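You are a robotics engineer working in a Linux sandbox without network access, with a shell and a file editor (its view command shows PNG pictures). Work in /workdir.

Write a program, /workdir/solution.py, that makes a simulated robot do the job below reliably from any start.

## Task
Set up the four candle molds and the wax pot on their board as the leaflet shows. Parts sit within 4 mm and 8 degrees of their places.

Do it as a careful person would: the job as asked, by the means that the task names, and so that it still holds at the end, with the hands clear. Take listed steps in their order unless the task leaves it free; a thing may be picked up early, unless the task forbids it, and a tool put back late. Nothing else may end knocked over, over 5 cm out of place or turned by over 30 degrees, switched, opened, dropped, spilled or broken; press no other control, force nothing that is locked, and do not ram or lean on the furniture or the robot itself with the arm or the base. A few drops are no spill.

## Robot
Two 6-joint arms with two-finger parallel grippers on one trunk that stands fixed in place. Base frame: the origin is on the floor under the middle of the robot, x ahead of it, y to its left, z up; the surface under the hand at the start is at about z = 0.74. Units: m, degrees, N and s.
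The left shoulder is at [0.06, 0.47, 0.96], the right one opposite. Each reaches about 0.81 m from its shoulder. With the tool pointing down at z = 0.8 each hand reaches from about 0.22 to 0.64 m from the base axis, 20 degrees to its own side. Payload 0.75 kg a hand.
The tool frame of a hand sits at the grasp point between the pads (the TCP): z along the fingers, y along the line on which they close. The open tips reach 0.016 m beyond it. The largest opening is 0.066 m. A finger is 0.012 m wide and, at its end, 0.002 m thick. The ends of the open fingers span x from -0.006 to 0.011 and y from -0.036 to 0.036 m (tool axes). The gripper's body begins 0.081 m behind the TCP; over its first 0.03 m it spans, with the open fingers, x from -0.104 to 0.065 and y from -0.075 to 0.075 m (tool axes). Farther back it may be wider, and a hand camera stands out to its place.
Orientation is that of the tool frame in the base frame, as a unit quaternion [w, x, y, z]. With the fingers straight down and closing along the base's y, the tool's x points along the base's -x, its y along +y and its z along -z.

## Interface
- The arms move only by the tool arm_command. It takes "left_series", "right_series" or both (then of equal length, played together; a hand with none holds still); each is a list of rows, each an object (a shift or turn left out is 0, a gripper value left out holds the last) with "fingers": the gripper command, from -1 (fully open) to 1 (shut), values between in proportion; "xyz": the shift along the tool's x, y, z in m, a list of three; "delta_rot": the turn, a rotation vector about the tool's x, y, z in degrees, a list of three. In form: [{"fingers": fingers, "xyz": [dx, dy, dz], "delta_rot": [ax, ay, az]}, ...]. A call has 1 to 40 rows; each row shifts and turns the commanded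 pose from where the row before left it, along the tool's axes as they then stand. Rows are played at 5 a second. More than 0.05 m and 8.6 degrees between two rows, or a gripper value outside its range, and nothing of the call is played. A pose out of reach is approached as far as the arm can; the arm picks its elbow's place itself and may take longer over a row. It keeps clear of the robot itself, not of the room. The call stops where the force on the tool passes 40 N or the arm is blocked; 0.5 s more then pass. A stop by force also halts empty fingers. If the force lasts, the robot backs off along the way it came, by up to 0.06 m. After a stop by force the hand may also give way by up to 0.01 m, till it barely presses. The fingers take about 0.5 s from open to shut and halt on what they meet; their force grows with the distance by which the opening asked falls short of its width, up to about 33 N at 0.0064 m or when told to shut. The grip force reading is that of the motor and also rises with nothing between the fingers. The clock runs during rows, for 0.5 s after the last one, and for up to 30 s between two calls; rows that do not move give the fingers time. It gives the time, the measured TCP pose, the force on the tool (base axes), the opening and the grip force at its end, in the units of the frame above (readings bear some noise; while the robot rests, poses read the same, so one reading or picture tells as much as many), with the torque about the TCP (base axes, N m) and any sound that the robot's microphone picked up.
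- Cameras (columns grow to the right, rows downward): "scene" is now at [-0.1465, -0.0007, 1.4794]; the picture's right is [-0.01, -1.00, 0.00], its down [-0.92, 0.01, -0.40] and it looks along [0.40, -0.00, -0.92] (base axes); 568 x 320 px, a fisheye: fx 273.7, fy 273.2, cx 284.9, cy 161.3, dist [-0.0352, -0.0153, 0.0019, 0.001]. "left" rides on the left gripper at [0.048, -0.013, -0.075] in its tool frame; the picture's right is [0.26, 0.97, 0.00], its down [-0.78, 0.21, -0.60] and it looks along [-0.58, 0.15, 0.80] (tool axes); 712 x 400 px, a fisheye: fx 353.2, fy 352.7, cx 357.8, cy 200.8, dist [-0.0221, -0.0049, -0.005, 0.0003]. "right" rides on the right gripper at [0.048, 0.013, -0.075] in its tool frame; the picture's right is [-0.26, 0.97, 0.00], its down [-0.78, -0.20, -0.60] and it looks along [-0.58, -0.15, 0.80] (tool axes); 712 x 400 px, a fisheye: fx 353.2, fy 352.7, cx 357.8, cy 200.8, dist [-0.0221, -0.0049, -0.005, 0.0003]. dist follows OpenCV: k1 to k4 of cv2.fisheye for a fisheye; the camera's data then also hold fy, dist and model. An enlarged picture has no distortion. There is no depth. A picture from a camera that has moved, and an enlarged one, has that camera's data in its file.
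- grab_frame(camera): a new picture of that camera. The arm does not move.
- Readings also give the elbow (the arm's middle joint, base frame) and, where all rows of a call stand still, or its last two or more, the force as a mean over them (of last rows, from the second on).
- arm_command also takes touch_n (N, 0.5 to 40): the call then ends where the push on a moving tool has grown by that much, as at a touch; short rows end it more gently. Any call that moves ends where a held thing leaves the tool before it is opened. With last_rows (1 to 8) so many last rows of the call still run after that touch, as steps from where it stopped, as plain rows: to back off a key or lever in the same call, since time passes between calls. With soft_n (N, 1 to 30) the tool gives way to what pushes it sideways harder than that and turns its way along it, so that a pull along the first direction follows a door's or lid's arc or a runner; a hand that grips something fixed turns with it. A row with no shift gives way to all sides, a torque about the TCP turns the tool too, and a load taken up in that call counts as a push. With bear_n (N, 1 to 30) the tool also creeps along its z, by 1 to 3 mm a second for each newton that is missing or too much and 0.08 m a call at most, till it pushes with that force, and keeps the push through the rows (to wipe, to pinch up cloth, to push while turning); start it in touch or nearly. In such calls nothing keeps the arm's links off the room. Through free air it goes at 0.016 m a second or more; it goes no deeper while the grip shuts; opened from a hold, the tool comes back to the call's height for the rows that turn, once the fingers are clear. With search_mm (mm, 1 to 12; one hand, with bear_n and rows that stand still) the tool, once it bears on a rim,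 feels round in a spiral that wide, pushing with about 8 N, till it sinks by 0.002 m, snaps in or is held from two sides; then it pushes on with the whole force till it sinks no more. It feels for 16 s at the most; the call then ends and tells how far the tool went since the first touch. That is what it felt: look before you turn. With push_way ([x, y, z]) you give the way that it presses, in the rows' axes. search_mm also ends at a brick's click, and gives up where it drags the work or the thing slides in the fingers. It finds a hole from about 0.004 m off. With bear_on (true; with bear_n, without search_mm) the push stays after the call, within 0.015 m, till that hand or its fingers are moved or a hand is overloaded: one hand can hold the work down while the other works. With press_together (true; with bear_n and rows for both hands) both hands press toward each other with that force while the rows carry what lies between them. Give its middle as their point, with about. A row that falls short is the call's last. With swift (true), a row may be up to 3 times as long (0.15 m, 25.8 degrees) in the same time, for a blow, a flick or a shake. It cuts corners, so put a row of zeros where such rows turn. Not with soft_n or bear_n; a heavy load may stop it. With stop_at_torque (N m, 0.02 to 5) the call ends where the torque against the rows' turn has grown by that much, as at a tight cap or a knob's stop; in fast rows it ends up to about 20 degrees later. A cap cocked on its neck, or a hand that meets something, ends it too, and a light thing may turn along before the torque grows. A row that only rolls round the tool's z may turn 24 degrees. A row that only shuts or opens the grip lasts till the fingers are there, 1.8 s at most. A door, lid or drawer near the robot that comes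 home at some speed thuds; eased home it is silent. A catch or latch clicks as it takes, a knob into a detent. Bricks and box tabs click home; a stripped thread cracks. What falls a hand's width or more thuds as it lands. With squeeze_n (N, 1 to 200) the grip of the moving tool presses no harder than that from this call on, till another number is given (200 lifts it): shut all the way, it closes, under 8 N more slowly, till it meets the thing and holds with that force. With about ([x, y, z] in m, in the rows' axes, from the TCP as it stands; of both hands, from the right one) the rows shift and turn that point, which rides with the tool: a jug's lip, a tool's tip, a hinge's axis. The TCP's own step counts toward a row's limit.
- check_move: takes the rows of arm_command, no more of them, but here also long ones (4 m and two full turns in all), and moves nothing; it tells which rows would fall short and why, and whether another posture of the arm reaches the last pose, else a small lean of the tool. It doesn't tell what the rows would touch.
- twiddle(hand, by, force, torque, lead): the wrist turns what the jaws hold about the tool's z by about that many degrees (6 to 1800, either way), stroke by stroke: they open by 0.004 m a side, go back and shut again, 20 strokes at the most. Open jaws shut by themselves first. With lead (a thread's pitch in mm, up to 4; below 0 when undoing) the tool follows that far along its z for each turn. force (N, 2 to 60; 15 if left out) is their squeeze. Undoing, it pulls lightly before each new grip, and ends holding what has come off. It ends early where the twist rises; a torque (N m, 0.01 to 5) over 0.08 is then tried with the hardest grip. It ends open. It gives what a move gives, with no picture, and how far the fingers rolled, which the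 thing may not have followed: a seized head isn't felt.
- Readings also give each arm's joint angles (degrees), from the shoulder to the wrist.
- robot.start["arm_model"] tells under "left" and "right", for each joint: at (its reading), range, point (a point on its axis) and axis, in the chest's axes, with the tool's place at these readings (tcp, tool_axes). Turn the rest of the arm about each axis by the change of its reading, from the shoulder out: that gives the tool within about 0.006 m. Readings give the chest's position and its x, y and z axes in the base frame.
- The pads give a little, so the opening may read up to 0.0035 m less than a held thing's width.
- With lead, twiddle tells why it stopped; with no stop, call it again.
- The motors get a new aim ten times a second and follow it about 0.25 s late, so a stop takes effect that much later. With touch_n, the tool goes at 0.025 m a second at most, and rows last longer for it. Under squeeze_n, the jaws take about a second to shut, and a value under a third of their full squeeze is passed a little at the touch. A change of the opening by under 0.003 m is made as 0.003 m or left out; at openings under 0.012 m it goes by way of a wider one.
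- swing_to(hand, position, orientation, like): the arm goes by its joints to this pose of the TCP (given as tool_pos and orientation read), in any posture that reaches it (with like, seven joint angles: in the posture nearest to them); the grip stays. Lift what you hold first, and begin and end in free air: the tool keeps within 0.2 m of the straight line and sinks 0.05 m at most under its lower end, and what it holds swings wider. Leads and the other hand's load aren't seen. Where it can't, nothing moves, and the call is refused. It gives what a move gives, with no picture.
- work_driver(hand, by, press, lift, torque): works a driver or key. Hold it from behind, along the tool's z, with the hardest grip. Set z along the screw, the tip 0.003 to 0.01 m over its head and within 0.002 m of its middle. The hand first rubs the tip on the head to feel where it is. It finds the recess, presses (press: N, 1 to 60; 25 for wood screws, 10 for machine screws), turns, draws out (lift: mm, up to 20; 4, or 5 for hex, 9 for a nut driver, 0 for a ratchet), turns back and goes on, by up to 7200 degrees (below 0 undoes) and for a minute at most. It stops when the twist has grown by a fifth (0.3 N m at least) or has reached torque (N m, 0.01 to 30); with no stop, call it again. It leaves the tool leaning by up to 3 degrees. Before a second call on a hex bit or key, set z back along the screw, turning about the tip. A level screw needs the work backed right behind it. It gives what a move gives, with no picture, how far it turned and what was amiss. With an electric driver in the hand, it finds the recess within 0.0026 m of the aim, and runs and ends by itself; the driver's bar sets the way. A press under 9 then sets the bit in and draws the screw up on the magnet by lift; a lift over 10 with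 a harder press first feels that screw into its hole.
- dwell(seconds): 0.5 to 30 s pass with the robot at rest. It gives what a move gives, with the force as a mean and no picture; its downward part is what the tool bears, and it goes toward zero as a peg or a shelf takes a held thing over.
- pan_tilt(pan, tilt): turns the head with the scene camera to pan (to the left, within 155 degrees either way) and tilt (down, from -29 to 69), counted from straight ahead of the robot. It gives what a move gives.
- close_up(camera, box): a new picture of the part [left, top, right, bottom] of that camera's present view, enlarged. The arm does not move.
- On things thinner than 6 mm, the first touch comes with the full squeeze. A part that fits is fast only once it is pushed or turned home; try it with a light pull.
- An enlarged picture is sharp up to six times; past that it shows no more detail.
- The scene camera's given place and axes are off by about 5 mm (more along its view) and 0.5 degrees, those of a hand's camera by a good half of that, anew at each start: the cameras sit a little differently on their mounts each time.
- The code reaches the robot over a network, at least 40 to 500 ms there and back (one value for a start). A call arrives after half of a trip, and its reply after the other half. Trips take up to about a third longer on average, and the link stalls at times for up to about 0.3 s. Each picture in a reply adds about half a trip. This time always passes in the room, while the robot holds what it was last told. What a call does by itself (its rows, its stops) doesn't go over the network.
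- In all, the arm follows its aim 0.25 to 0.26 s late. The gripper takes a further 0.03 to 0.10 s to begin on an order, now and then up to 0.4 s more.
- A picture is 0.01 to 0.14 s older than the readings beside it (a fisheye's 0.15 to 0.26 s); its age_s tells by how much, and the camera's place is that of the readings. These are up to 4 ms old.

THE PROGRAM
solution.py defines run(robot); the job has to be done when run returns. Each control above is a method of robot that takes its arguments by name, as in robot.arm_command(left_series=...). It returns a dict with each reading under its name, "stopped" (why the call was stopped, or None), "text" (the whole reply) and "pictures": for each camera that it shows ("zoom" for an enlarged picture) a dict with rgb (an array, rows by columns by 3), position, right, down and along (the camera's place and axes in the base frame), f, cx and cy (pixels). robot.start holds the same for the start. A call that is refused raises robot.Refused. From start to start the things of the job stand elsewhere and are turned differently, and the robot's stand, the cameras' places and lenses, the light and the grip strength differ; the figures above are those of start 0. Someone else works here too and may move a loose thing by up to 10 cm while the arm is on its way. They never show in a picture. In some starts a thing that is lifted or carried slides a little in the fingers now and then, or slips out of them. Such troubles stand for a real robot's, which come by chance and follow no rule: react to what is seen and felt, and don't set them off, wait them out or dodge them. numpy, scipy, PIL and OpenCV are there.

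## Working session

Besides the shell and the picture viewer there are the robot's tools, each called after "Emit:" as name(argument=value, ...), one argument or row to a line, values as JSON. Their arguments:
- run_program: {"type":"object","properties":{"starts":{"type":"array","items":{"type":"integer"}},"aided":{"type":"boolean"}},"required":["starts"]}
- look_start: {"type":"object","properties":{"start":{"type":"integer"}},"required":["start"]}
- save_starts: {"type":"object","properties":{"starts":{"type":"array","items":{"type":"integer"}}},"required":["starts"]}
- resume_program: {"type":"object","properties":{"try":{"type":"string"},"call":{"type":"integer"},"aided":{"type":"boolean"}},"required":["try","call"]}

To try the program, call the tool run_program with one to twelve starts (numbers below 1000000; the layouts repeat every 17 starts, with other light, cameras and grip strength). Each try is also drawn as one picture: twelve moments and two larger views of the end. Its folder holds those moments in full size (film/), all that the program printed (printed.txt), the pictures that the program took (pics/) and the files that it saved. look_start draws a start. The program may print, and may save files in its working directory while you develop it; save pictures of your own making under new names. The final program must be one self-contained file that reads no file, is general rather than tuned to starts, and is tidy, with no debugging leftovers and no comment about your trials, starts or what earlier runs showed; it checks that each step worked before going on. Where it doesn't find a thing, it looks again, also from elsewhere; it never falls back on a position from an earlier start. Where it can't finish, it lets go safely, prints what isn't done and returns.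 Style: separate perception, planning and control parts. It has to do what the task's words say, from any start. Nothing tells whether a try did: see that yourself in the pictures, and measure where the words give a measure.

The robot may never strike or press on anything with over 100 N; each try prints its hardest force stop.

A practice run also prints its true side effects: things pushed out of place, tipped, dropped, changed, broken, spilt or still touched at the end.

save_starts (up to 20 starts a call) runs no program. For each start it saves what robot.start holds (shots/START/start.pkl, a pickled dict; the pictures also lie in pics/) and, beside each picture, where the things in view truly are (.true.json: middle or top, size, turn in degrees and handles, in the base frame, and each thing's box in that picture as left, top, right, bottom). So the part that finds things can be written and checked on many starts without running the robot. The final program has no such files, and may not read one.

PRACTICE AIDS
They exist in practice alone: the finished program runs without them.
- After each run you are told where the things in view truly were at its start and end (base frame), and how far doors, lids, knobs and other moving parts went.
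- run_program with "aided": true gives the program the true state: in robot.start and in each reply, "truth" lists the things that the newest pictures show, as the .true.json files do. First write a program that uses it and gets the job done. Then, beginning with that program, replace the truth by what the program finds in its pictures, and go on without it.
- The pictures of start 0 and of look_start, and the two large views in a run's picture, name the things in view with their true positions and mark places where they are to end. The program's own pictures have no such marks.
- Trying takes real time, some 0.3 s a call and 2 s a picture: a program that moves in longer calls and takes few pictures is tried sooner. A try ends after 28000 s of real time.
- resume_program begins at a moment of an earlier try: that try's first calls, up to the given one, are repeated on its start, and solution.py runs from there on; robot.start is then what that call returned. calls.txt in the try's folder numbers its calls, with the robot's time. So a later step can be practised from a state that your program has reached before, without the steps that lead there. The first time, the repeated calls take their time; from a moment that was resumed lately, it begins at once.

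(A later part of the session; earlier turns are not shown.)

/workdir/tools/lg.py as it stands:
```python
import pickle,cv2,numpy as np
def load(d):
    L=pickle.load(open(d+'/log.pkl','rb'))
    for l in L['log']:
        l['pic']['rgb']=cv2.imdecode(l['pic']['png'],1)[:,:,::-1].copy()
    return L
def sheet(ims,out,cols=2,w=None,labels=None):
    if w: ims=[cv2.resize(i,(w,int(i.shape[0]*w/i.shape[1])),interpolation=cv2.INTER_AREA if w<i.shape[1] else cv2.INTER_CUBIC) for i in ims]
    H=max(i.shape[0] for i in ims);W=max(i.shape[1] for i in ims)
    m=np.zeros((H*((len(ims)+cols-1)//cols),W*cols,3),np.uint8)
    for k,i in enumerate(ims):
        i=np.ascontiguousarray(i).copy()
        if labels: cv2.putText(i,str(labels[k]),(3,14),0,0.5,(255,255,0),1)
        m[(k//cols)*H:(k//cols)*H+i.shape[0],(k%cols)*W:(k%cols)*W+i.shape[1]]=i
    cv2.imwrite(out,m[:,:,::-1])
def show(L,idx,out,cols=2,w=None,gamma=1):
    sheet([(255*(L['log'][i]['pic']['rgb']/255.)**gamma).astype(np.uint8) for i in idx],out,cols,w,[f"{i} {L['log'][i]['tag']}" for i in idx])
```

```bash
cd /workdir/runs; grep -v "^ *[0-9]* *[0-9.]*    [a-z ]* (" 021_start34/trace.txt | sed -n '16,400p' | cut -c1-230 | grep -v set_fingers | head -120
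```

```text
  35  118.9     FIND_PART l dT(-0.0 -0.0 -0.6)0.1 | floor  0.78/211 @(-85.6 -131.3 0.1)(0.0 -0.0 3.2) ERR (0.6 -0.6 -0.4) yaw 0.2 tilt 0.0/0 0.2s 
  37  123.3     settle n2 off(-0.5 0.8 -0.3) 0.3 F[0 2 0]
  38  125.5     settle n0 off(0.2 0.1 0.2) 0.2 F[-1  1 -1]
  41  130.2     CHECK_LOAD l dT(0.0 0.0 0.0)0.0 L0.75/358 dh(0.3 -0.2 -0.0)(-0.3 -0.3 0.1) @(-84.6 -129.9 33.9)(-0.4 0.1 3.3) ERR (1.4 -0.1 -0.6) yaw 0.3 tilt 0.4/0 0.3s 
  41  130.2   insert l lean0 c1.0 w49 q[ 34  45  73  -2  63 -47]
  43  135.9       WATCH l dT(-0.6 0.1 -0.1)0.1 L0.81/162 dh(0.0 -0.0 0.0)(-0.1 -0.0 -0.0) @(-150.8 -0.2 48.6)(0.1 0.2 0.1) ERR (-0.1 -0.9 -0.9) yaw 0.1 tilt 0.2/0 b1.00/409 0.4s 
  44  139.1       settle n1 off(-0.1 0.5 -1.0) 0.5 F[-4  2 -1]
  45  139.1       WATCH l dT(0.4 -0.3 0.2)0.0 L0.81/162 dh(0.0 0.0 -0.1)(0.1 -0.0 0.0) @(-150.2 0.4 36.1)(0.1 0.3 0.1) ERR (0.5 -1.4 -0.4) yaw 0.1 tilt 0.3/0 b0.99/390 0.4s 
  45  139.1       settle n0 off(0.3 0.2 -0.9) 0.3 F[-4  2 -1]
  46  142.0       lower n1 off(-0.3 0.1 1.9) @(-150.2 -0.3 30.9)(-0.3 -0.2 0.1) F[-3  2 -1]
  47  143.9     lower n1 off(0.7 -0.7 2.8) @(-149.2 0.7 28.3)(-0.2 -0.1 0.1) F[-2  0  2]
  48  143.9     WATCH l dT(-0.5 0.3 -0.3)0.0 b0.99/373 0.2s 
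  51  148.6     WATCH l dT(0.4 0.1 -0.2)0.0 b0.99/321 | floor  0.75/211 @(-149.6 0.2 28.1)(-0.0 -0.1 0.2) ERR (0.0 -1.4 -0.4) yaw 0.2 tilt 0.1/0 0.2s 
  51  148.6 fill wide panel (-150.0 27.3 8.0)
  51  148.6   take l lean0 c0.0 w4 q[16 30 89 -2 62 22]
  54  157.3     FIND_PART l dT(-0.2 -0.1 2.3)0.1 | wide p 0.76/237 @(-303.4 29.3 4.2)(0.2 -0.9 85.6) ERR (-1.4 0.8 0.2) yaw -0.4 tilt 1.0/0 0.2s 
  57  163.7     settle n3 off(-0.8 0.5 -1.1) 0.2 F[ 0 -1 -1]
  58  165.8     settle n0 off(0.6 -0.3 0.3) 0.4 F[ 2  0 -1]
  61  170.2     CHECK_LOAD l dT(0.0 0.0 0.0)0.0 L0.67/221 dh(-1.8 -0.1 0.1)(-0.3 1.1 -0.1) @(-302.9 29.0 37.6)(0.1 0.1 85.8) ERR (-1.1 0.4 -0.4) yaw -0.2 tilt 0.2/0 0.3s 
  61  170.2   insert l lean0 c0.0 w4 q[ 32  44  62  -2  75 -49]
  64  182.8       WATCH l dT(-0.6 0.3 -0.3)0.1 L0.00/0 dh(0.2 0.1 -0.0)(0.1 -0.1 -0.2) @(-150.6 24.6 55.8)(-0.2 0.2 -0.3) ERR (1.5 -0.3 -3.2) yaw -0.3 tilt 0.3/0 b0.96/308 | floor  0.75/325 @(-149.6 0.3 28.1)(-0.1 0.0 0.2) ERR (0.
  65  185.6       settle n1 off(-1.0 0.2 -0.0) 0.3 F[-3  2 -1]
  66  185.6       WATCH l dT(-0.0 0.0 0.1)0.0 L0.00/0 dh(-0.1 0.0 -0.0)(-0.0 0.0 0.1) @(-150.0 26.6 47.1)(0.1 0.1 0.4) ERR (1.1 -0.2 -2.9) yaw 0.4 tilt 0.2/0 b0.95/295 | floor  0.72/368 @(-149.6 0.3 28.2)(-0.1 -0.1 0.2) ERR (0.0 -
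  67  188.3       settle n1 off(-0.3 0.1 0.1) 0.1 F[-4  3 -2]
  68  190.3       lower n1 off(1.0 -1.0 -0.7) @(-148.5 28.4 38.3)(-0.1 -0.0 -0.0) F[ 2  0 -2]
  69  192.2     lower n1 off(-0.3 -0.5 0.4) @(-149.2 27.2 31.4)(0.0 0.0 -0.1) F[-1  0 -2]
  70  192.2       WATCH l dT(-0.1 -0.1 -0.1)0.0 b0.93/276 0.1s 
  76  203.6       settle n6 off(1.2 -0.6 -0.1) 0.1 F[-4  2 -2]
  77  205.5       lower n1 off(1.1 -1.1 0.6) @(-148.8 28.3 23.6)(-0.2 0.1 -0.1) F[-1  0 -1]
  79  209.7     lower n2 off(1.9 -1.9 4.1) @(-147.9 29.0 9.6)(-0.4 -0.1 -0.0) F[1 0 2]
  80  209.7     WATCH l dT(0.1 0.1 -0.3)0.1 b0.99/217 0.1s 
  83  214.3     WATCH l dT(-0.5 0.1 0.3)0.1 b0.92/354 | wide p 0.82/207 @(-150.0 27.2 8.0)(-0.4 0.0 0.1) ERR (-0.4 -0.6 -0.0) yaw 0.1 tilt 0.4/0 0.2s 
  83  214.3 fill wide panel (-150.0 -27.3 8.0)
  83  214.3   take l lean0 c0.0 w4 q[ 6 27 93 -2 60 11]
  85  220.6     FIND_PART l dT(0.3 0.1 0.6)0.1 | wide p 0.68/197 @(-385.4 21.8 4.1)(-1.5 0.0 85.6) ERR (-1.1 -12.7 0.1) yaw -0.4 tilt 1.5/0 0.1s 
  88  227.0     settle n3 off(-0.9 -0.2 0.2) 0.2 F[-2  0 -1]
  92  234.2     settle n3 off(0.2 0.6 1.1) 0.3 F[0 0 0]
  95  238.5     CHECK_LOAD l dT(0.0 0.0 0.0)0.0 L0.51/214 dh(2.0 0.3 1.1)(0.2 1.8 -0.0) @(-387.8 24.4 38.6)(-0.9 2.1 85.9) ERR (-1.1 -8.5 0.5) yaw -0.1 tilt 2.3/1 0.2s 
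  95  238.5   insert l lean0 c0.0 w4 q[ 35  35  78  -2  67 -45]
  98  251.7       WATCH l dT(-0.2 -0.1 -0.2)0.0 L0.00/0 dh(11.2 -0.4 -1.3)(-0.2 -2.2 0.0) @(-138.4 -27.6 55.9)(-2.2 0.3 -0.0) ERR (1.3 -1.0 -2.1) yaw -0.0 tilt 2.2/2 b1.00/313 | floor  0.79/329 @(-149.9 -0.4 28.1)(-0.1 -0.3 0.1) E
  99  254.4       settle n1 off(-0.6 0.1 -1.4) 0.2 F[-2  0 -1]
 100  254.4       WATCH l dT(-0.3 -0.0 -0.2)0.1 L0.00/0 dh(0.1 0.1 -0.1)(0.1 -0.1 -0.1) @(-150.2 -28.8 45.3)(0.2 0.1 -0.1) ERR (1.6 -1.3 -1.7) yaw -0.1 tilt 0.2/1 b0.91/283 | floor  0.90/278 @(-149.9 -0.4 28.1)(-0.1 -0.7 0.1) ERR 
 106  265.9       settle n6 off(-1.5 0.7 -1.2) 0.4 F[-1  1 -1]
 107  267.8       lower n1 off(0.0 0.4 -0.2) @(-150.3 -27.8 38.8)(-0.0 0.1 0.1) F[ 2 -2 -1]
 108  269.7     lower n1 off(1.0 0.0 1.5) @(-149.8 -26.9 32.5)(-0.2 -0.1 0.1) F[-1  1 -1]
 109  269.7       WATCH l dT(-0.2 -0.1 0.0)0.1 b0.90/309 0.1s 
 109  269.7       settle n0 off(0.3 -0.1 1.5) 0.2 F[-1  1 -1]
 110  272.6       lower n1 off(0.9 -0.2 2.1) @(-149.7 -26.4 25.1)(-0.1 -0.1 0.2) F[-1 -1 -2]
 111  274.6       lower n1 off(-0.3 -1.3 1.1) @(-148.7 -27.7 21.1)(-0.3 -0.1 0.0) F[-4  2 -2]
 113  278.4     lower n2 off(0.5 -1.4 1.5) @(-148.6 -27.0 7.0)(-0.2 -0.0 0.1) F[ 3 -2  0]
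 114  278.4     WATCH l dT(0.2 0.0 -0.0)0.1 b1.00/293 0.1s 
 117  283.0     WATCH l dT(-0.2 0.1 0.3)0.1 b1.00/211 | wide p 0.82/247 @(-149.5 -27.5 8.0)(0.3 0.2 0.5) ERR (0.4 -0.8 -0.0) yaw 0.5 tilt 0.4/0 0.2s 
 117  283.0 fill narrow panel (-122.7 0.0 8.0)
 117  283.0   take l lean0 c0.0 w4 q[21 32 84 -2 64 27]
 119  289.3     FIND_PART l dT(-0.2 -0.1 2.4)0.0 | narrow 0.96/235 @(-261.1 25.5 4.1)(0.2 -0.2 -94.0) ERR (-1.1 1.0 0.1) yaw -0.0 tilt 0.3/0 0.2s 
 121  294.0     settle n2 off(0.5 0.5 -1.3) 0.1 F[ 2 -1  0]
 123  297.8     settle n1 off(0.7 0.1 0.3) 0.3 F[ 3  0 -1]
 126  302.1     CHECK_LOAD l dT(0.0 0.0 0.0)0.0 L0.97/214 dh(2.0 0.2 -0.3)(0.3 -0.6 -0.4) @(-263.3 23.3 36.9)(0.1 0.5 -94.5) ERR (-1.2 0.2 -0.1) yaw -0.5 tilt 0.5/0 0.2s 
 126  302.1   insert l lean0 c0.0 w4 q[35 43 64 -2 73 45]
 128  309.2       WATCH l dT(-0.7 -0.3 -0.0)0.1 L0.00/0 dh(0.1 -0.2 0.3)(-0.1 0.0 0.0) @(-125.0 -0.6 122.0)(0.2 0.2 -89.7) ERR (-0.1 0.5 -3.0) yaw 0.3 tilt 0.3/0 b0.92/225 | wide p 0.70/210 @(-151.1 27.1 8.0)(0.5 0.1 0.2) ERR (-0.
 129  312.0       settle n1 off(-0.4 -0.1 0.9) 0.1 F[ 6 -5  1]
 130  312.0       WATCH l dT(-0.1 -0.1 0.0)0.1 L0.00/0 dh(0.1 -0.0 0.0)(0.0 -0.0 0.1) @(-122.8 -0.5 111.9)(0.0 0.0 -89.8) ERR (0.0 0.7 -3.1) yaw 0.2 tilt 0.0/0 b0.91/243 | wide p 0.53/207 @(-151.3 27.4 8.0)(0.7 -0.1 -0.1) ERR (-0.
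 136  323.4       settle n6 off(-1.2 1.0 0.5) 0.4 F[-4  4 -3]
 137  325.5       lower n1 off(1.1 -0.2 -0.9) @(-122.7 1.2 102.1)(-0.1 -0.2 -90.0) F[ 2 -2 -1]
 142  336.1     lower n5 off(1.8 -0.5 -0.3) @(-122.3 1.9 46.7)(-0.2 -0.2 -90.0) F[ 3 -2  0]
 143  336.1       WATCH l dT(0.2 0.2 -0.4)0.0 b1.00/417 | floor  0.79/123 @(-149.6 0.4 28.2)(-0.2 -0.8 -0.0) ERR (0.0 -1.4 -0.3) yaw -0.0 tilt 0.8/0 0.2s 
 149  347.3       settle n6 off(1.9 0.3 2.3) 0.3 F[ 1  0 -1]
 151  351.2       lower n2 off(0.5 0.5 0.7) @(-122.8 0.7 39.7)(-0.0 -0.1 -90.0) F[ 0  0 -1]
 152  353.1     lower n1 off(1.8 -0.8 0.9) @(-121.4 1.9 31.9)(-0.1 -0.1 -90.0) F[ 0 -1 -2]
 153  353.1       WATCH l dT(0.3 -0.1 0.3)0.1 b1.00/328 0.1s 
 159  364.1       settle n6 off(1.9 -0.7 0.8) 0.1 F[ 2 -1  0]
 160  366.2       lower n1 off(2.3 -3.0 2.5) @(-119.5 2.0 25.5)(-0.5 -0.4 -90.0) F[ 5 -4  2]
 161  368.1       lower n1 off(3.7 -3.0 5.0) @(-119.3 3.4 25.0)(-0.6 -0.7 -90.1) F[ 1 -1  3]
 162  370.5     lower n1 off(4.3 -2.8 19.4) @(-119.5 4.0 24.9)(-0.6 -0.9 -90.1) F[-3  0  1]
 163  370.5     WATCH l dT(-0.2 -0.4 -0.1)0.1 b0.99/291 0.2s 
 166  375.1     WATCH l dT(-0.3 0.4 -0.2)0.1 b0.54/365 | narrow 0.34/122 @(-122.8 -0.5 8.0)(0.3 -0.7 -90.5) ERR (28.0 -2.9 12.0) yaw -0.5 tilt 0.7/90 0.2s 
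 166  375.1 fill narrow panel (-177.3 0.0 8.0)
 166  375.1   take l lean0 c0.0 w4 q[11 28 92 -2 60 18]
 168  379.6     FIND_PART l dT(0.5 -0.1 0.0)0.1 | narrow 0.55/151 @(-348.2 14.5 4.0)(1.6 -1.0 77.1) ERR (-2.2 -17.6 -0.0) yaw -8.9 tilt 1.9/0 0.1s 
 173  389.8     settle n5 off(-0.2 -0.0 0.6) 0.1 F[-2  0  0]
 176  395.7     settle n2 off(-0.2 -0.4 0.5) 0.2 F[ 1  0 -1]
 179  400.0     CHECK_LOAD l dT(0.0 0.0 0.0)0.0 L0.40/201 dh(9.5 -0.3 -3.6)(0.0 -1.8 -0.0) @(-346.2 21.4 33.8)(1.2 -2.5 77.1) ERR (-2.2 -9.7 -4.2) yaw 0.1 tilt 2.8/1 0.2s 
 179  400.0   insert l lean0 c0.0 w4 q[31 36 77 -2 68 40]
 181  407.5       WATCH l dT(-0.2 -1.3 0.4)0.1 L0.00/0 dh(8.2 0.1 2.8)(0.0 1.1 0.1) @(-177.6 6.6 126.0)(0.1 1.4 90.2) ERR (0.5 -1.9 0.0) yaw 0.2 tilt 1.4/2 b0.71/272 | wide p 0.53/77 @(-151.5 27.4 8.0)(0.5 -0.2 -1.1) ERR (-1.3 -2.
 183  412.2       settle n2 off(0.0 1.3 -0.6) 0.2 F[ 4 -4  1]
 184  412.2       WATCH l dT(-0.5 0.5 0.1)0.2 L0.00/0 dh(-0.1 0.0 -0.0)(0.0 0.2 0.0) @(-179.2 -0.5 110.5)(0.3 0.5 90.2) ERR (0.8 -1.9 -0.6) yaw 0.2 tilt 0.6/1 b0.70/280 | wide p 0.47/57 @(-151.7 27.4 8.0)(0.2 -0.2 -1.6) ERR (-1.9 
 187  418.5       settle n3 off(0.3 -0.3 0.1) 0.2 F[-2  1 -2]
 188  420.4       lower n1 off(0.1 -1.7 -0.9) @(-176.0 0.0 102.1)(-0.0 -0.1 90.0) F[ 2 -2  0]
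 193  431.0     lower n5 off(1.6 -0.1 0.5) @(-177.4 1.6 47.5)(0.0 -0.1 90.3) F[ 3 -2  4]
 194  431.0       WATCH l dT(0.1 -0.3 -1.0)0.2 b0.76/195 | floor  0.00/159 @(-149.6 0.4 28.2)(-0.2 -0.8 -0.0) ERR (0.0 -1.4 -0.3) yaw -0.0 tilt 0.8/0 0.1s 
 197  436.9       settle n3 off(0.1 -0.6 0.1) 0.0 F[ 2 -1 -1]
 198  438.9       lower n1 off(2.1 0.9 3.9) @(-177.6 2.4 42.9)(-0.2 -0.4 90.4) F[-4  2  2]
 199  440.8       lower n1 off(2.9 2.7 4.1) @(-179.4 3.4 40.1)(0.1 -0.4 90.4) F[2 1 4]
 200  442.9     lower n1 off(5.1 4.4 5.4) @(-180.9 5.7 36.4)(0.0 -0.6 90.5) F[-1  4  4]
 201  442.9       WATCH l dT(-0.1 0.6 0.2)0.1 b0.81/151 0.1s 
 207  453.9       settle n6 off(3.6 7.0 1.9) 0.8 F[-1  4  1]
 208  456.1       lower n1 off(4.8 5.9 2.8) @(-182.7 5.4 25.8)(0.2 -0.5 90.7) F[4 0 6]
 209  458.0       lower n1 off(5.4 3.9 5.9) @(-180.7 5.8 25.9)(-0.0 -0.7 90.5) F[ 2 -1  6]
 211  459.7       WATCH l dT(0.0 -0.1 0.3)0.0 b0.90/168 0.1s 
 217  470.6       settle n6 off(1.9 2.4 0.0) 0.5 F[ 2  0 -1]
 218  472.6       lower n1 off(2.4 2.3 3.4) @(-179.4 2.6 26.4)(0.0 -0.4 90.1) F[ 3 -1  5]
 219  474.5       lower n1 off(3.1 1.0 6.4) @(-178.0 3.2 26.4)(-0.3 -0.6 90.3) F[-3  2  7]
 221  476.2       WATCH l dT(-0.2 0.4 -0.1)0.0 b0.96/166 0.1s 
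 227  487.2       settle n6 off(0.8 0.4 0.1) 0.3 F[ 2 -2  1]
 228  489.1       lower n1 off(0.5 -0.7 3.5) @(-177.5 1.5 26.5)(-0.1 -0.2 89.8) F[-2  1  4]
 229  491.1       lower n1 off(0.8 -1.7 6.2) @(-176.4 1.7 26.2)(-0.2 -0.6 89.9) F[-4  2  7]
 231  492.8       WATCH l dT(-0.0 0.1 -0.1)0.0 b0.95/167 0.1s 
 237  503.8       settle n6 off(-0.0 2.8 -0.8) 0.4 F[0 0 0]
 238  505.8       lower n1 off(2.1 0.8 3.2) @(-177.0 1.0 26.2)(0.1 -0.3 90.1) F[0 0 7]
 239  507.7       lower n1 off(2.4 0.3 5.8) @(-176.4 1.3 25.8)(-0.0 -0.4 90.2) F[-1  1  8]
 241  509.5       WATCH l dT(-0.3 -0.1 0.0)0.0 b0.95/170 0.1s 
 247  520.5       settle n6 off(0.2 1.7 0.4) 0.4 F[-2  2 -1]
 248  522.4       lower n1 off(0.8 0.3 3.5) @(-176.4 1.7 26.5)(0.0 -0.2 90.3) F[ 0 -1  8]
 249  524.4       lower n1 off(0.8 0.2 6.4) @(-176.3 1.7 26.4)(0.0 -0.3 90.1) F[-4  3  7]
 251  526.1       WATCH l dT(-0.0 0.1 -0.0)0.0 b0.94/168 0.1s 
 257  537.2       settle n6 off(0.5 1.4 -2.9) 0.3 F[ 2  0 -2]
 258  539.1       lower n1 off(1.5 -0.5 3.2) @(-177.8 0.5 26.2)(-0.1 -0.4 90.0) F[ 1 -1  3]
 259  541.1       lower n1 off(1.7 -1.0 5.9) @(-177.2 0.7 25.9)(-0.4 -0.4 89.9) F[-5  2  7]
 260  542.8 Traceback (most recent call last):
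  File "solution.py", line 1900, in run
```

```bash
cd /workdir/runs; f(){ grep -v "^ *[0-9]* *[0-9.]*    [a-z ]* (" $1/trace.txt | cut -c1-${3:-200} | awk -v a=$2 '$1>=a' | grep -v "File\|\^\|~~\|^    [a-z]" ; }; f 021_start39 150 | head -12; echo; f 021_start35 50 | grep -v "settle\|WATCH l dT([^)]*)[0-9.]* b" | cut -c1-170 | head -64
```

```text
 150  313.1       lower n1 off(0.5 0.8 -2.3) @(-123.5 0.5 20.7)(0.0 -0.0 89.9) F[ 0  1 -1]
 152  316.5     lower n2 off(-0.2 0.8 -0.9) @(-123.5 -0.2 4.6)(0.2 0.1 90.2) F[-2  2 -2]
 153  316.5     WATCH l dT(-0.0 0.1 0.3)0.1 b1.00/311 0.1s 
 154  318.0     set_fingers 18.0 -> 18.0 g0.0 F[ 0  0 -1]
 156  320.3     WATCH l dT(0.2 0.1 -0.1)0.1 b1.00/308 | narrow 0.94/64 @(-122.8 -0.0 8.0)(-0.1 -0.0 90.0) ERR (0.1 1.1 -0.0) yaw 0.0 tilt 0.1/0 0.2s 
 156  320.3 fill narrow panel (-177.3 0.0 8.0)
 156  320.3   take l lean0 c0.0 w4 q[ 16  21 105  -4  56  11]
 158  324.5     FIND_PART l dT(-0.2 -0.0 1.5)0.0 | narrow 0.98/235 @(-371.2 14.1 4.0)(0.2 -0.6 87.3) ERR (-1.7 2.0 -0.1) yaw 0.3 tilt 0.7/0 0.2s 
 161  329.5     settle n3 off(-0.2 0.0 -0.3) 0.2 F[ 1  1 -1]
 164  334.4     settle n2 off(0.1 0.0 -0.6) 0.3 F[ 4 -1 -1]
 165  335.4     set_fingers 0.0 -> 3.2 g21.2 F[-1  1  0]
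 166  337.9     STOPPED stopped in row 7 (left hand): the held thing left the tool; the commanded pose is now the measured one

  52  143.6       lower n1 off(0.0 -0.1 -0.2) @(-149.9 0.0 28.8)(-0.2 -0.1 90.3) F[ 0  1 -1]
  53  145.1     lower n1 off(0.6 -0.3 2.4) @(-149.7 0.6 27.9)(-0.1 -0.1 90.3) F[-4  3 -1]
  55  146.6     set_fingers 63.2 -> 63.2 g0.0 F[0 2 0]
  57  148.8 fill wide panel (-150.0 27.3 8.0)
  57  148.8   take l lean9 c0.2 w4 q[ 22  22 103  -1  46  10]
  58  150.6     set_fingers 18.0 -> 17.8 g0.0 F[ 2 -3 -1]
  60  154.6     FIND_PART l dT(-0.2 0.0 2.7)0.0 | wide p 0.80/246 @(-339.4 -38.6 4.1)(-0.1 -0.1 75.1) ERR (0.2 3.1 0.1) yaw -0.9 tilt 0.2/0 0.2s 
  63  159.8     set_fingers 0.0 -> 3.0 g33.2 F[ 2 -1  1]
  65  162.5     CHECK_LOAD l dT(0.0 0.0 0.0)0.0 L0.91/220 dh(-0.6 0.2 -0.0)(-0.2 0.2 -0.0) @(-340.0 -38.7 38.2)(-0.3 0.1 75.3) ERR (0.6 3.3 0.2) yaw -0.7 tilt 0.3/0 0.3s 
  65  162.5   insert l lean10 c0.4 w4 q[ 34  54  43  10  77 -58]
  68  173.2       WATCH l dT(-0.3 -0.1 -0.4)0.1 L0.00/0 dh(-0.3 0.4 0.1)(0.2 0.1 0.1) @(-148.5 25.7 56.6)(-0.1 -0.1 0.0) ERR (2.3 0.8 -3.4) yaw 0.0 tilt 0.2/0 b0.96/203 |
  73  179.7       WATCH l dT(-0.2 0.1 -0.1)0.0 L0.00/0 dh(0.0 -0.0 0.0)(-0.0 -0.0 0.0) @(-149.9 26.6 48.6)(-0.1 -0.2 0.0) ERR (2.0 0.7 -3.4) yaw 0.0 tilt 0.3/0 b0.93/198 
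  80  190.9       lower n1 off(0.3 1.0 0.8) @(-151.0 27.4 39.8)(0.0 0.1 0.2) F[-7  5 -2]
  81  192.6     lower n1 off(0.5 1.3 -1.8) @(-151.4 27.5 29.2)(0.2 0.1 0.3) F[-3  2 -1]
  90  205.2       lower n2 off(-1.7 -0.8 -4.9) @(-149.1 25.6 18.1)(-0.0 0.4 -0.1) F[ 4 -3 -2]
  92  208.3     lower n2 off(-0.7 -1.0 0.6) @(-148.9 26.6 6.1)(-0.1 -0.0 -0.2) F[-5  3 -2]
  94  210.8     set_fingers 18.0 -> 18.0 g0.0 F[-6  3 -1]
  96  213.0 fill wide panel (-150.0 -27.3 8.0)
  96  213.0   take l lean1 c0.0 w4 q[11 27 93  1 60 -3]
  98  219.1     FIND_PART l dT(0.3 -0.0 0.5)0.1 | wide p 0.77/206 @(-420.8 -30.2 4.0)(-1.8 -0.0 75.0) ERR (-1.9 -8.5 -0.0) yaw -1.0 tilt 1.8/0 0.2s 
 102  225.6     set_fingers 0.0 -> 3.0 g33.5 F[2 1 0]
 104  228.3     CHECK_LOAD l dT(0.0 0.0 0.0)0.0 L0.72/132 dh(0.1 0.7 -3.5)(0.5 -4.0 0.6) @(-422.0 -30.7 35.4)(-2.4 -3.8 75.9) ERR (-3.6 -12.3 -3.8) yaw -0.1 tilt 4.5/1 0.
 104  228.3   insert l lean0 c0.0 w4 q[ 40  47  56   1  77 -50]
 107  238.9       WATCH l dT(-0.1 -0.1 -0.4)0.1 L0.00/0 dh(0.4 -0.1 0.3)(-0.3 -0.1 -0.7) @(-150.1 -28.5 56.4)(-0.0 0.6 -0.6) ERR (-14.0 0.8 -3.6) yaw -0.6 tilt 0.6/4 b0.9
 109  241.1       WATCH l dT(-0.2 0.2 0.1)0.0 L0.00/0 dh(-0.4 -0.0 0.1)(-0.1 0.2 -0.2) @(-151.1 -27.9 46.3)(0.1 0.2 -0.4) ERR (-14.8 0.1 -3.7) yaw -0.4 tilt 0.3/5 b0.94/2
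 116  252.5       lower n1 off(0.9 -0.4 0.9) @(-149.8 -26.7 39.9)(-0.0 0.1 -0.0) F[ 3 -2  0]
 117  254.2     lower n1 off(0.5 -0.2 3.1) @(-150.0 -27.2 34.1)(-0.1 -0.0 0.0) F[-5  4 -2]
 121  259.1       lower n1 off(1.9 0.6 3.0) @(-150.6 -25.4 26.0)(-0.1 -0.2 -0.0) F[-1  1  2]
 122  260.8       lower n1 off(2.9 -0.4 5.6) @(-149.7 -24.4 25.6)(-0.4 -0.5 -0.0) F[ 6 -4  8]
 126  265.7       lower n1 off(0.7 -0.2 2.9) @(-149.8 -26.6 25.9)(-0.2 -0.1 0.3) F[-3  3 -1]
 127  267.4       lower n1 off(2.7 0.1 5.4) @(-150.2 -24.6 25.4)(-0.4 -0.3 -0.1) F[0 1 4]
 132  274.3       lower n1 off(1.0 -1.5 1.3) @(-149.6 -25.3 24.3)(-0.2 -0.2 -0.0) F[ 5 -5  0]
 133  276.4     lower n1 off(2.9 -0.7 18.4) @(-149.4 -24.4 23.9)(-0.4 -0.5 0.1) F[0 1 3]
 135  278.7     set_fingers 18.0 -> 18.0 g0.1 F[0 0 1]
 137  280.9 fill narrow panel (-122.7 0.0 8.0)
 137  280.9   take l lean10 c0.2 w4 q[ 28  22 103  -2  45  13]
 139  285.9     FIND_PART l dT(-0.2 0.0 1.7)0.0 | narrow 0.97/236 @(-298.7 -49.7 4.1)(0.0 -0.7 75.3) ERR (-0.3 2.1 0.1) yaw -0.7 tilt 0.7/0 0.2s 
 143  292.6     set_fingers 0.0 -> 2.8 g33.1 F[ 1 -1  0]
 145  295.3     CHECK_LOAD l dT(0.0 0.0 0.0)0.0 L0.91/222 dh(-1.1 0.4 -0.8)(0.0 0.9 -0.1) @(-297.9 -49.5 38.3)(-0.0 -0.0 75.4) ERR (0.5 1.9 -0.7) yaw -0.6 tilt 0.0/0 0.2s
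 145  295.3   insert l lean10 c0.9 w4 q[43 51 50 -6 72 44]
 147  302.5       WATCH l dT(-0.4 -0.6 -0.2)0.0 L0.00/0 dh(0.6 0.1 0.0)(0.0 -0.1 0.2) @(-122.2 0.9 118.6)(0.0 -0.1 90.0) ERR (0.9 1.1 -2.4) yaw -0.0 tilt 0.1/0 b0.94/230 
 150  306.1       WATCH l dT(0.4 0.4 0.1)0.1 L0.00/0 dh(0.6 0.1 -0.1)(0.1 -0.3 -0.1) @(-123.4 2.5 111.4)(0.1 -0.3 90.1) ERR (-0.2 2.5 -2.6) yaw -0.9 tilt 0.3/0 b0.94/235 
 152  308.2       WATCH l dT(-0.1 -0.6 -0.0)0.1 L0.00/0 dh(-1.0 -0.2 -2.1)(-0.3 1.1 0.1) @(-121.5 -0.5 111.5)(-0.4 0.9 90.2) ERR (0.2 1.5 -5.5) yaw -0.8 tilt 1.0/0 b0.93/
 157  316.6       lower n1 off(1.0 -0.5 -0.3) @(-121.8 1.0 102.7)(-0.1 -0.1 90.0) F[ 3 -3  0]
 162  325.9     lower n5 off(0.2 0.4 0.5) @(-122.7 0.1 47.5)(-0.0 -0.2 89.9) F[-3  1 -1]
 164  328.1       lower n1 off(0.6 0.0 0.2) @(-122.8 0.7 39.2)(-0.0 -0.0 89.8) F[ 3 -3 -1]
 165  329.8     lower n1 off(-0.3 0.8 -1.8) @(-123.6 -0.2 29.2)(-0.1 -0.1 89.9) F[ 1 -2 -1]
 171  337.9       lower n1 off(-0.1 0.1 0.2) @(-122.8 -0.1 23.2)(0.1 0.0 90.1) F[-1  1 -2]
 173  341.4     lower n2 off(-0.1 0.1 1.3) @(-122.8 -0.1 6.8)(-0.0 0.0 90.2) F[ 3 -2  0]
 175  343.1     set_fingers 18.0 -> 17.8 g0.0 F[ 2 -2 -1]
 177  345.4 fill narrow panel (-177.3 0.0 8.0)
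 177  345.4   take l lean5 c0.0 w4 q[ 17  24 100   1  52   1]
 179  349.5     FIND_PART l dT(-0.2 0.0 1.5)0.0 | narrow 0.97/236 @(-380.1 -28.4 4.1)(-0.0 -0.7 75.3) ERR (0.0 3.2 0.1) yaw -0.7 tilt 0.7/0 0.1s 
 185  359.2     set_fingers 0.0 -> 2.8 g33.4 F[ 1 -1  1]
 187  361.9     CHECK_LOAD l dT(0.0 0.0 0.0)0.0 L0.86/215 dh(-0.7 0.2 -1.8)(-0.1 1.0 0.0) @(-380.8 -28.0 36.1)(0.4 0.2 75.4) ERR (0.7 2.5 -1.9) yaw -0.6 tilt 0.4/0 0.2s 
 187  361.9   insert l lean5 c0.0 w4 q[37 45 60 -2 71 38]
 189  369.6       WATCH l dT(-0.2 -0.1 -0.2)0.0 L0.00/0 dh(-0.2 0.4 -0.2)(0.2 0.1 -0.1) @(-178.2 -0.1 118.1)(0.5 0.3 90.2) ERR (0.2 2.3 -3.9) yaw -0.8 tilt 0.5/1 b0.76/10
 191  371.7       WATCH l dT(-0.3 -0.1 -0.0)0.0 L0.00/0 dh(-0.5 -0.1 -0.0)(-0.1 0.2 0.2) @(-177.6 -1.1 110.6)(-0.1 0.3 90.3) ERR (0.4 1.4 -3.4) yaw -0.7 tilt 0.3/0 b0.70/
 195  378.6       lower n1 off(0.1 0.3 -0.1) @(-177.2 0.3 102.9)(0.1 -0.1 89.9) F[-2  1 -2]
 200  387.7     lower n5 off(1.0 -0.2 1.3) @(-176.7 1.2 48.3)(-0.2 -0.2 90.2) F[-1  0  0]
 204  392.7       lower n1 off(1.6 2.3 2.2) @(-180.3 1.2 41.2)(-0.0 -0.1 90.1) F[ 3 -2  3]
 205  394.4       lower n1 off(3.2 1.1 4.6) @(-179.1 2.8 40.6)(-0.3 -0.5 90.2) F[1 0 5]
 206  396.2     lower n1 off(7.0 4.6 6.4) @(-182.8 6.5 37.4)(-0.0 -0.9 90.1) F[0 2 4]
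 214  407.2       lower n1 off(7.7 7.1 11.2) @(-184.6 7.4 34.2)(0.3 -0.9 90.3) F[2 2 5]
```

```bash
cd /workdir/tools; cat ov.py; ls ../runs/021_start34/ov | tr '\n' ' '; python3 ov.py 021_start34 3 520 54 85 119 168 95 126
```

```text
import sys,glob,cv2,numpy as np
from lg import sheet
# ov.py run cols width n1 n2 ...  (prefix r for raw picture)
d=glob.glob('/workdir/runs/%s*'%sys.argv[1])[0];ims=[]
for a in sys.argv[4:]:
    if a[0]=='r': im=(255*(cv2.imread(glob.glob(d+'/pics/%03d_*.png'%int(a[1:]))[0])/255.)**0.7).astype(np.uint8)
    else: im=cv2.imread(glob.glob(d+'/ov/%04d_*.jpg'%int(a))[0])
    ims.append(im[:,:,::-1])
sheet(ims,'/workdir/view/a.png',int(sys.argv[2]),int(sys.argv[3]),sys.argv[4:])
0003_find_mount.jpg 0006_find_mount.jpg 0007_survey.jpg 0008_survey.jpg 0009_survey.jpg 0013_calibrate.jpg 0015_calibrate.jpg 0017_calibrate.jpg 0019_calibrate.jpg 0021_calibrate.jpg 0024_calibrate.jpg 0026_calibrate.jpg 0028_calibrate.jpg 0030_calibrate.jpg 0032_calibrate.jpg 0035_find_part.jpg 0041_check_load.jpg 0043_watch.jpg 0045_watch.jpg 0048_watch.jpg 0051_watch.jpg 0054_find_part.jpg 0061_check_load.jpg 0064_watch.jpg 0066_watch.jpg 0070_watch.jpg 0080_watch.jpg 0083_watch.jpg 0085_find_part.jpg 0095_check_load.jpg 0098_watch.jpg 0100_watch.jpg 0109_watch.jpg 0114_watch.jpg 0117_watch.jpg 0119_find_part.jpg 0126_check_load.jpg 0128_watch.jpg 0130_watch.jpg 0143_watch.jpg 0153_watch.jpg 0163_watch.jpg 0166_watch.jpg 0168_find_part.jpg 0179_check_load.jpg 0181_watch.jpg 0184_watch.jpg 0194_watch.jpg 0201_watch.jpg 0211_watch.jpg 0221_watch.jpg 0231_watch.jpg 0241_watch.jpg 0251_watch.jpg 
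```

View /workdir/view/a.png

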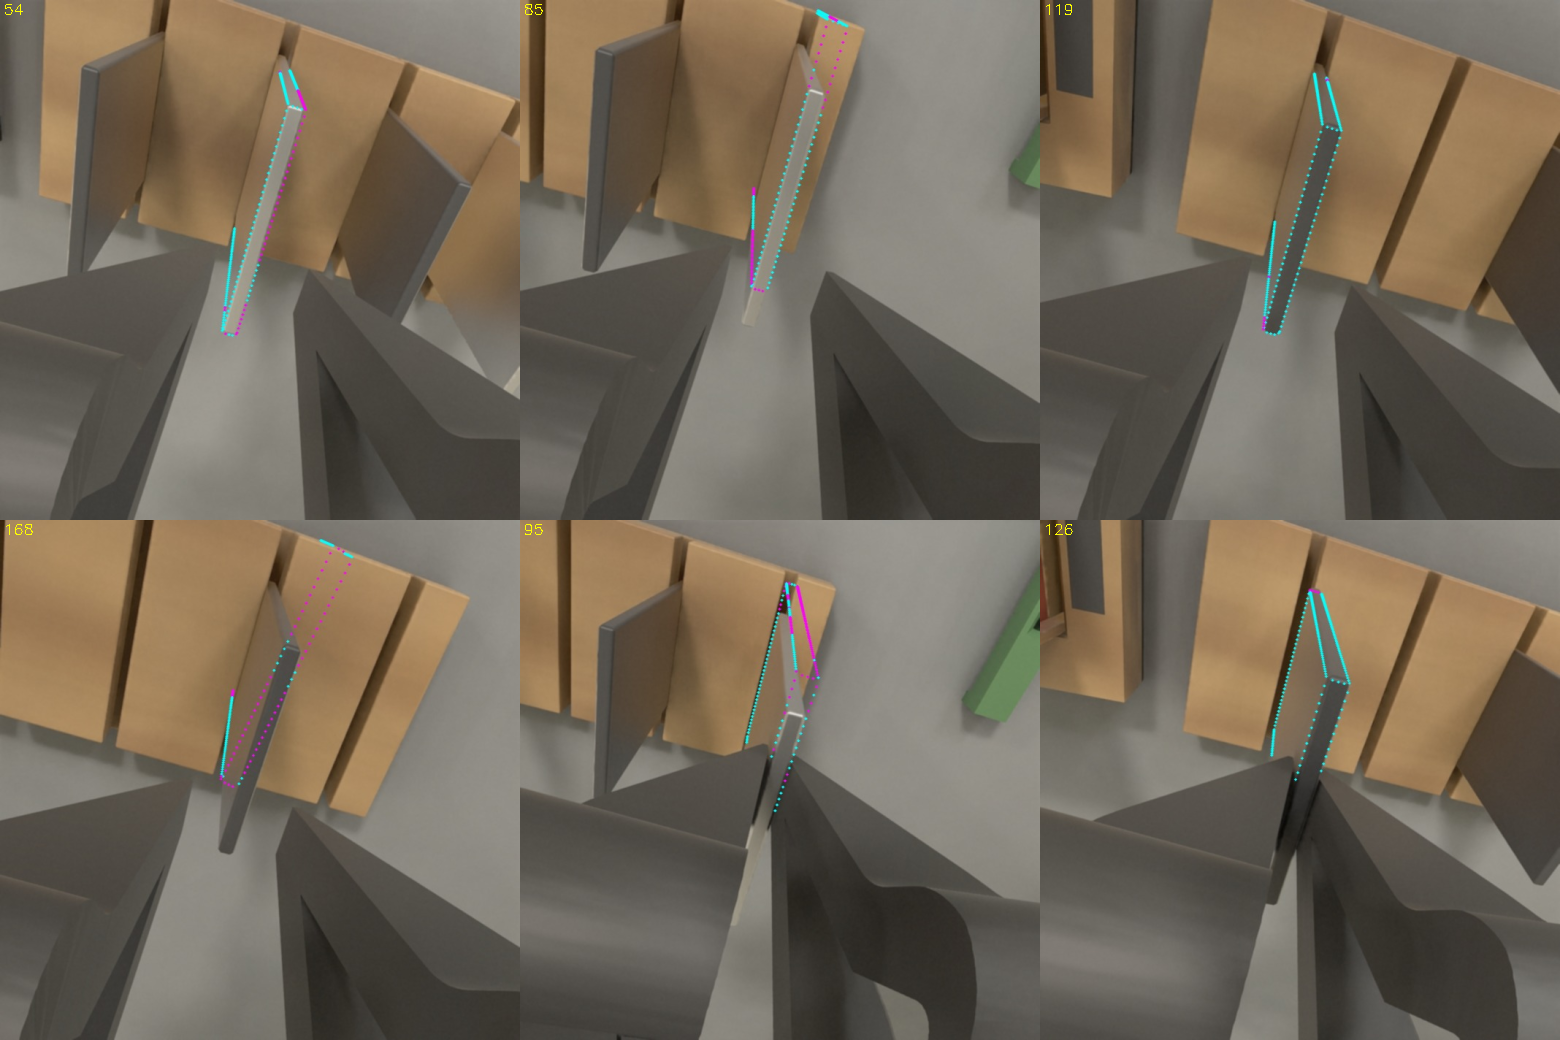

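```bash
cd /workdir/runs; grep -h "FIND_PART" 021_start{17,18,22}/trace.txt | cut -c12-150; echo; grep -v "^ *[0-9]* *[0-9.]*    [a-z ]* (" 021_start17/trace.txt | awk '$1>=32' | grep -v "set_fing\|FIND_PART\|take \|insert " | cut -c12-215 | sed 's/L0.00\/0//; s/  */ /g' | awk 'NR<=17 || (NR>=45 && NR<=62) || (NR>=96 && NR<=118) || NR>=158'
```

```text
     FIND_PART r dT(0.0 0.0 0.2)0.4 | votive 0.92/280 @(261.0 -46.1 -0.0)(-0.0 0.0 -153.4) ERR (0.4 0.4 0.2) yaw 0.0 tilt 0.0/0 0.2s 
     FIND_PART r dT(0.0 -0.0 -0.7)0.3 | votive 0.94/283 @(318.9 -158.2 -0.0)(0.0 0.0 23.3) ERR (0.7 -0.0 0.2) yaw 0.0 tilt 0.0/0 0.1s 
     FIND_PART r dT(0.1 0.0 0.4)0.3 | votive 0.96/281 @(368.5 -18.8 -0.0)(0.0 0.0 5.5) ERR (0.5 -0.2 0.2) yaw 0.0 tilt 0.0/0 0.1s 
     FIND_PART l dT(-0.0 0.0 1.1)0.4 | short  0.88/275 @(13.7 -136.3 -0.1)(-0.0 0.0 6.8) ERR (-124.5 23.0 -0.6) yaw 0.0 tilt 0.0/0 0.1s 
     FIND_PART l dT(-0.0 0.0 0.8)0.3 | short  0.80/274 @(139.8 -157.9 -0.0)(-0.0 0.0 21.2) ERR (1.7 1.4 -0.5) yaw 0.0 tilt 0.0/0 0.2s 
     FIND_PART r dT(-0.0 -0.0 -0.6)0.4 | short  0.80/273 @(173.8 -237.2 -0.0)(-0.0 0.0 51.5) ERR (0.7 1.2 -0.5) yaw 0.0 tilt 0.0/0 0.2s 
     FIND_PART l dT(0.0 0.0 -1.1)0.1 | wick b 0.97/264 @(19.8 -243.4 -0.0)(0.0 0.0 23.8) ERR (-232.9 -25.8 -0.0) yaw 35.8 tilt 0.0/0 0.2s 
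     FIND_PART r dT(0.0 -0.1 -0.6)0.3 | wick b 0.94/249 @(251.4 -217.3 -0.0)(-0.0 -0.0 168.4) ERR (-1.2 0.3 -0.0) yaw 0.4 tilt 0.0/0 0.1s 
     FIND_PART r dT(0.1 -0.0 0.0)0.1 | wick b 0.99/176 @(442.5 -130.1 -0.0)(0.0 0.0 35.7) ERR (-0.4 -0.1 -0.0) yaw 0.7 tilt 0.0/0 0.2s 
     FIND_PART r dT(0.1 -0.0 -4.3)0.3 | wax po 0.93/362 @(522.9 -164.4 0.0)(0.0 0.0 -73.5)  0.2s 
     FIND_PART r dT(-0.1 0.0 -0.3)0.1 | votive 0.96/282 @(262.5 111.2 0.1)(-0.0 -0.0 -161.0) ERR (0.3 -2.0 0.3) yaw 0.0 tilt 0.0/0 0.1s 
     FIND_PART r dT(0.0 0.0 0.0)0.0 | votive 0.07/279 @(260.1 29.0 0.1)(-0.0 -0.0 -148.2) ERR (-72.1 -28.6 0.3) yaw 0.0 tilt 0.0/0 0.2s RAI
     FIND_PART r dT(0.0 0.0 0.9)0.4 | votive 0.93/281 @(122.8 103.1 0.1)(0.0 0.0 105.3) ERR (-0.5 -0.1 0.3) yaw 0.0 tilt 0.0/0 0.2s 
     FIND_PART r dT(0.0 -0.0 -1.2)0.0 | votive 0.96/180 @(287.4 -156.8 0.1)(0.0 0.0 135.3) ERR (-0.4 -0.8 0.4) yaw 0.0 tilt 0.0/0 0.2s 
     FIND_PART r dT(0.0 0.0 0.0)0.0 | votive 0.31/272 @(494.9 70.6 0.1)(0.0 0.0 71.5) ERR (0.1 -1.1 0.3) yaw 0.0 tilt 0.0/0 0.2s RAISED

 CALIBRATE l dT(0.4 -0.1 0.1)0.1 b0.89/343 0.3s 
 fill votive mold (-62.0 0.0 8.0)
 settle n1 off(-0.3 0.3 0.3) 0.2 F[-2 -3 -1]
 settle n0 off(0.1 -0.4 0.4) 0.2 F[-1 -1 1]
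 CHECK_LOAD r dT(0.0 0.0 0.0)0.0 L0.89/260 dh(0.6 0.3 0.4)(0.2 -0.2 0.1) @(260.7 -47.1 33.8)(0.0 0.3 -153.5) ERR (0.1 -0.4 1.1) yaw 0.0 tilt 0.3/0 0.2s 
 WATCH r dT(-0.6 0.0 -0.3)0.1 dh(-0.1 0.1 -0.1)(-0.0 0.0 0.0) @(-61.9 -1.4 39.5)(-0.0 0.1 -29.8) ERR (-0.4 0.3 -0.3) yaw 0.0 tilt 0.0/0 b0.82/388 0.3s 
 settle n1 off(0.3 0.9 -0.9) 0.3 F[6 6 0]
 WATCH r dT(-0.2 -0.1 0.3)0.0 dh(-0.0 0.0 -0.0)(0.0 0.0 0.0) @(-62.8 0.2 30.4)(0.1 -0.0 -30.3) ERR (-0.5 -0.3 0.7) yaw 0.0 tilt 0.1/0 b0.86/355 0.3s 
 settle n2 off(-0.2 -0.1 -0.7) 0.2 F[ 3 3 -1]
 lower n1 off(-1.2 -1.3 -3.8) @(-60.8 -1.4 19.2)(-0.4 0.3 -29.9) F[-3 -3 -2]
 lower n2 off(1.0 1.5 2.7) @(-63.4 1.2 8.2)(0.2 -0.3 -30.2) F[-4 -4 0]
 WATCH r dT(0.2 -0.1 0.0)0.1 b0.79/199 0.2s 
 WATCH r dT(0.1 -0.1 -0.3)0.1 b0.89/255 | votive 0.99/220 @(-62.9 1.0 8.1)(-0.1 0.2 -30.0) ERR (0.2 -0.5 0.3) yaw 0.0 tilt 0.3/0 0.2s 
 fill votive mold (6.0 0.0 8.0)
 settle n3 off(0.8 0.4 0.8) 0.1 F[ 0 -1 -1]
 settle n1 off(-0.4 -0.4 -0.8) 0.2 F[ 2 2 -1]
 CHECK_LOAD r dT(0.0 0.0 0.0)0.0 L0.95/260 dh(-0.3 0.2 0.3)(0.2 0.3 -0.0) @(319.2 -159.9 34.0)(0.3 0.3 23.1) ERR (0.3 0.4 0.3) yaw 0.0 tilt 0.4/0 0.2s 
 settle n3 off(0.4 0.2 -0.1) 0.2 F[-2 1 -1]
 lower n1 off(1.3 -0.2 -0.7) @(-62.9 2.6 52.3)(-0.1 -0.1 15.2) F[ 5 -4 -1]
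 lower n4 off(2.1 -1.1 3.8) @(-60.7 2.0 11.3)(-0.3 -0.3 15.0) F[0 0 2]
 WATCH l dT(-0.0 -0.1 0.1)0.0 b1.00/133 0.1s 
 WATCH l dT(-0.2 -0.0 -0.1)0.1 b0.99/207 | short 0.62/64 @(-62.3 0.3 10.0)(-0.3 0.2 15.0) ERR (-200.6 159.8 9.5) yaw 0.0 tilt 0.3/0 0.2s 
 fill short wick pin (6.0 0.0 10.0)
 settle n1 off(-0.0 0.1 1.0) 0.2 F[ 2 -5 0]
 settle n3 off(0.4 0.3 0.4) 0.2 F[ 2 -3 0]
 CHECK_LOAD l dT(0.0 0.0 0.0)0.0 L0.92/234 dh(-0.5 0.1 1.0)(0.0 -0.2 -0.0) @(139.2 -158.3 34.8)(-0.3 0.0 21.4) ERR (0.9 1.0 0.3) yaw 0.0 tilt 0.3/0 0.2s 
 WATCH l dT(-0.2 0.3 0.0)0.2 dh(-0.2 -0.1 0.3)(0.0 0.5 0.0) @(4.7 0.4 70.9)(0.6 0.2 30.2) ERR (0.0 0.1 0.4) yaw 0.0 tilt 0.7/0 b1.00/256 | votive 0.95/150 @(4.9 0.4 8.2)(0.2 0.6 135.0) ERR (
 settle n1 off(-0.5 -0.1 -1.4) 0.3 F[ 0 0 -2]
 WATCH l dT(-0.5 -0.5 -0.2)0.1 dh(0.1 0.0 -0.0)(0.0 -0.3 -0.0) @(5.6 -0.2 59.4)(-0.2 -0.1 30.3) ERR (0.4 0.2 -0.1) yaw 0.0 tilt 0.3/0 b0.98/224 | votive 0.98/203 @(4.9 0.4 8.2)(0.2 0.5 135.0
 settle n3 off(0.6 -0.3 0.1) 0.5 F[ 6 -7 0]
 lower n1 off(-1.3 1.5 0.8) @(3.4 -0.3 53.8)(0.2 0.3 30.2) F[-5 4 -2]
 lower n4 off(1.6 -0.7 4.3) @(6.9 1.5 11.8)(-0.2 -0.2 30.1) F[0 0 1]
 WATCH l dT(0.8 -0.1 0.2)0.1 b0.98/124 0.1s 
 WATCH l dT(0.4 0.0 -0.2)0.2 b1.00/231 | short 0.42/64 @(6.0 -0.2 10.0)(0.0 -0.3 30.0) ERR (-0.1 -1.7 -2.5) yaw 0.0 tilt 0.3/0 0.2s 
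 fill short wick pin (74.0 0.0 10.0)
 WATCH r dT(0.1 0.2 -0.1)0.1 dh(0.0 0.0 -0.0)(-0.0 0.0 -0.0) @(5.6 -0.9 87.6)(-0.0 0.3 -90.1) ERR (-0.4 -0.2 0.6) yaw -0.1 tilt 0.3/2 b1.00/206 | short 0.00/0 @(6.0 -0.2 10.0)(0.0 -0.3 30.0
 settle n1 off(-0.2 -0.3 -1.0) 0.2 F[-2 -4 -1]
 lower n1 off(-0.3 -0.9 1.1) @(7.0 -0.9 82.1)(0.1 -0.0 -90.2) F[-2 -6 0]
 lower n2 off(-0.5 0.1 -0.2) @(5.9 -1.0 60.8)(-0.0 -0.0 -90.1) F[-1 -2 -1]
 WATCH r dT(-0.2 -0.1 -0.1)0.0 b1.00/91 | votive 1.00/52 @(4.9 0.4 8.2)(0.2 0.4 135.0) ERR (-0.1 0.2 0.4) yaw 0.0 tilt 0.5/0 0.2s 
 settle n4 off(-0.1 -0.3 1.4) 0.2 F[-3 -5 0]
 lower n1 off(0.3 0.7 3.8) @(4.4 1.2 56.8)(0.2 -0.2 -89.9) F[-5 -7 -1]
 lower n1 off(-0.1 2.0 2.3) @(3.0 0.9 54.3)(0.3 -0.1 -89.7) F[2 5 0]
 lower n1 off(0.7 1.3 2.9) @(4.7 0.8 54.4)(0.2 -0.3 -90.1) F[ 5 8 -1]
 WATCH r dT(-0.1 0.0 0.1)0.1 b1.00/92 0.1s 
 WATCH r dT(0.1 0.1 -0.1)0.1 b0.99/108 | wick b 0.94/221 @(5.2 0.8 54.1)(0.1 0.2 -90.0) ERR (0.1 0.4 0.1) yaw -0.0 tilt 0.2/0 0.2s 
 fill wick bar (74.0 0.0 54.0)
 settle n1 off(1.1 0.2 0.9) 0.6 F[-2 -2 0]
 settle n2 off(0.3 0.4 1.0) 0.2 F[-1 0 -2]
 CHECK_LOAD r dT(0.0 0.0 0.0)0.0 L0.99/216 dh(-0.1 0.2 0.2)(0.3 0.1 -0.2) @(442.4 -130.2 35.5)(0.2 0.0 35.6) ERR (0.7 0.7 0.5) yaw 0.6 tilt 0.2/0 0.2s 
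 WATCH r dT(0.2 0.7 -0.1)0.2 dh(0.0 0.1 -0.1)(-0.1 -0.1 -0.1) @(74.2 -1.0 96.9)(-0.4 0.4 -90.3) ERR (-0.1 0.8 -0.1) yaw 0.7 tilt 0.6/0 b0.99/293 | short 0.00/0 @(74.3 0.2 10.0)(0.2 0.1 120.
 settle n1 off(-0.0 0.4 -0.0) 0.2 F[-4 -2 -2]
 WATCH r dT(-0.1 0.1 0.7)0.1 dh(-0.0 -0.0 0.0)(0.0 0.0 0.0) @(74.1 0.3 89.7)(-0.2 -0.2 -90.0) ERR (0.6 -0.1 0.7) yaw -0.0 tilt 0.2/1 b0.99/295 | short 0.00/0 @(74.3 0.2 10.0)(0.2 0.1 120.0)
 settle n0 off(-0.1 0.5 0.7) 0.2 F[-4 -2 -2]
 lower n1 off(-1.0 -0.0 1.5) @(74.5 -0.6 82.5)(-0.1 0.2 -89.8) F[-7 -4 -2]
 lower n2 off(-0.3 -0.3 -1.5) @(74.9 -0.1 59.5)(-0.1 0.2 -90.2) F[7 4 0]
 WATCH r dT(-0.3 -0.4 0.1)0.1 b0.99/280 | votive 1.00/122 @(73.8 -0.1 8.2)(0.3 0.3 135.0) ERR (-0.5 -0.2 0.4) yaw 0.0 tilt 0.4/0 0.2s 
 settle n2 off(0.1 0.1 0.2) 0.1 F[5 4 0]
```

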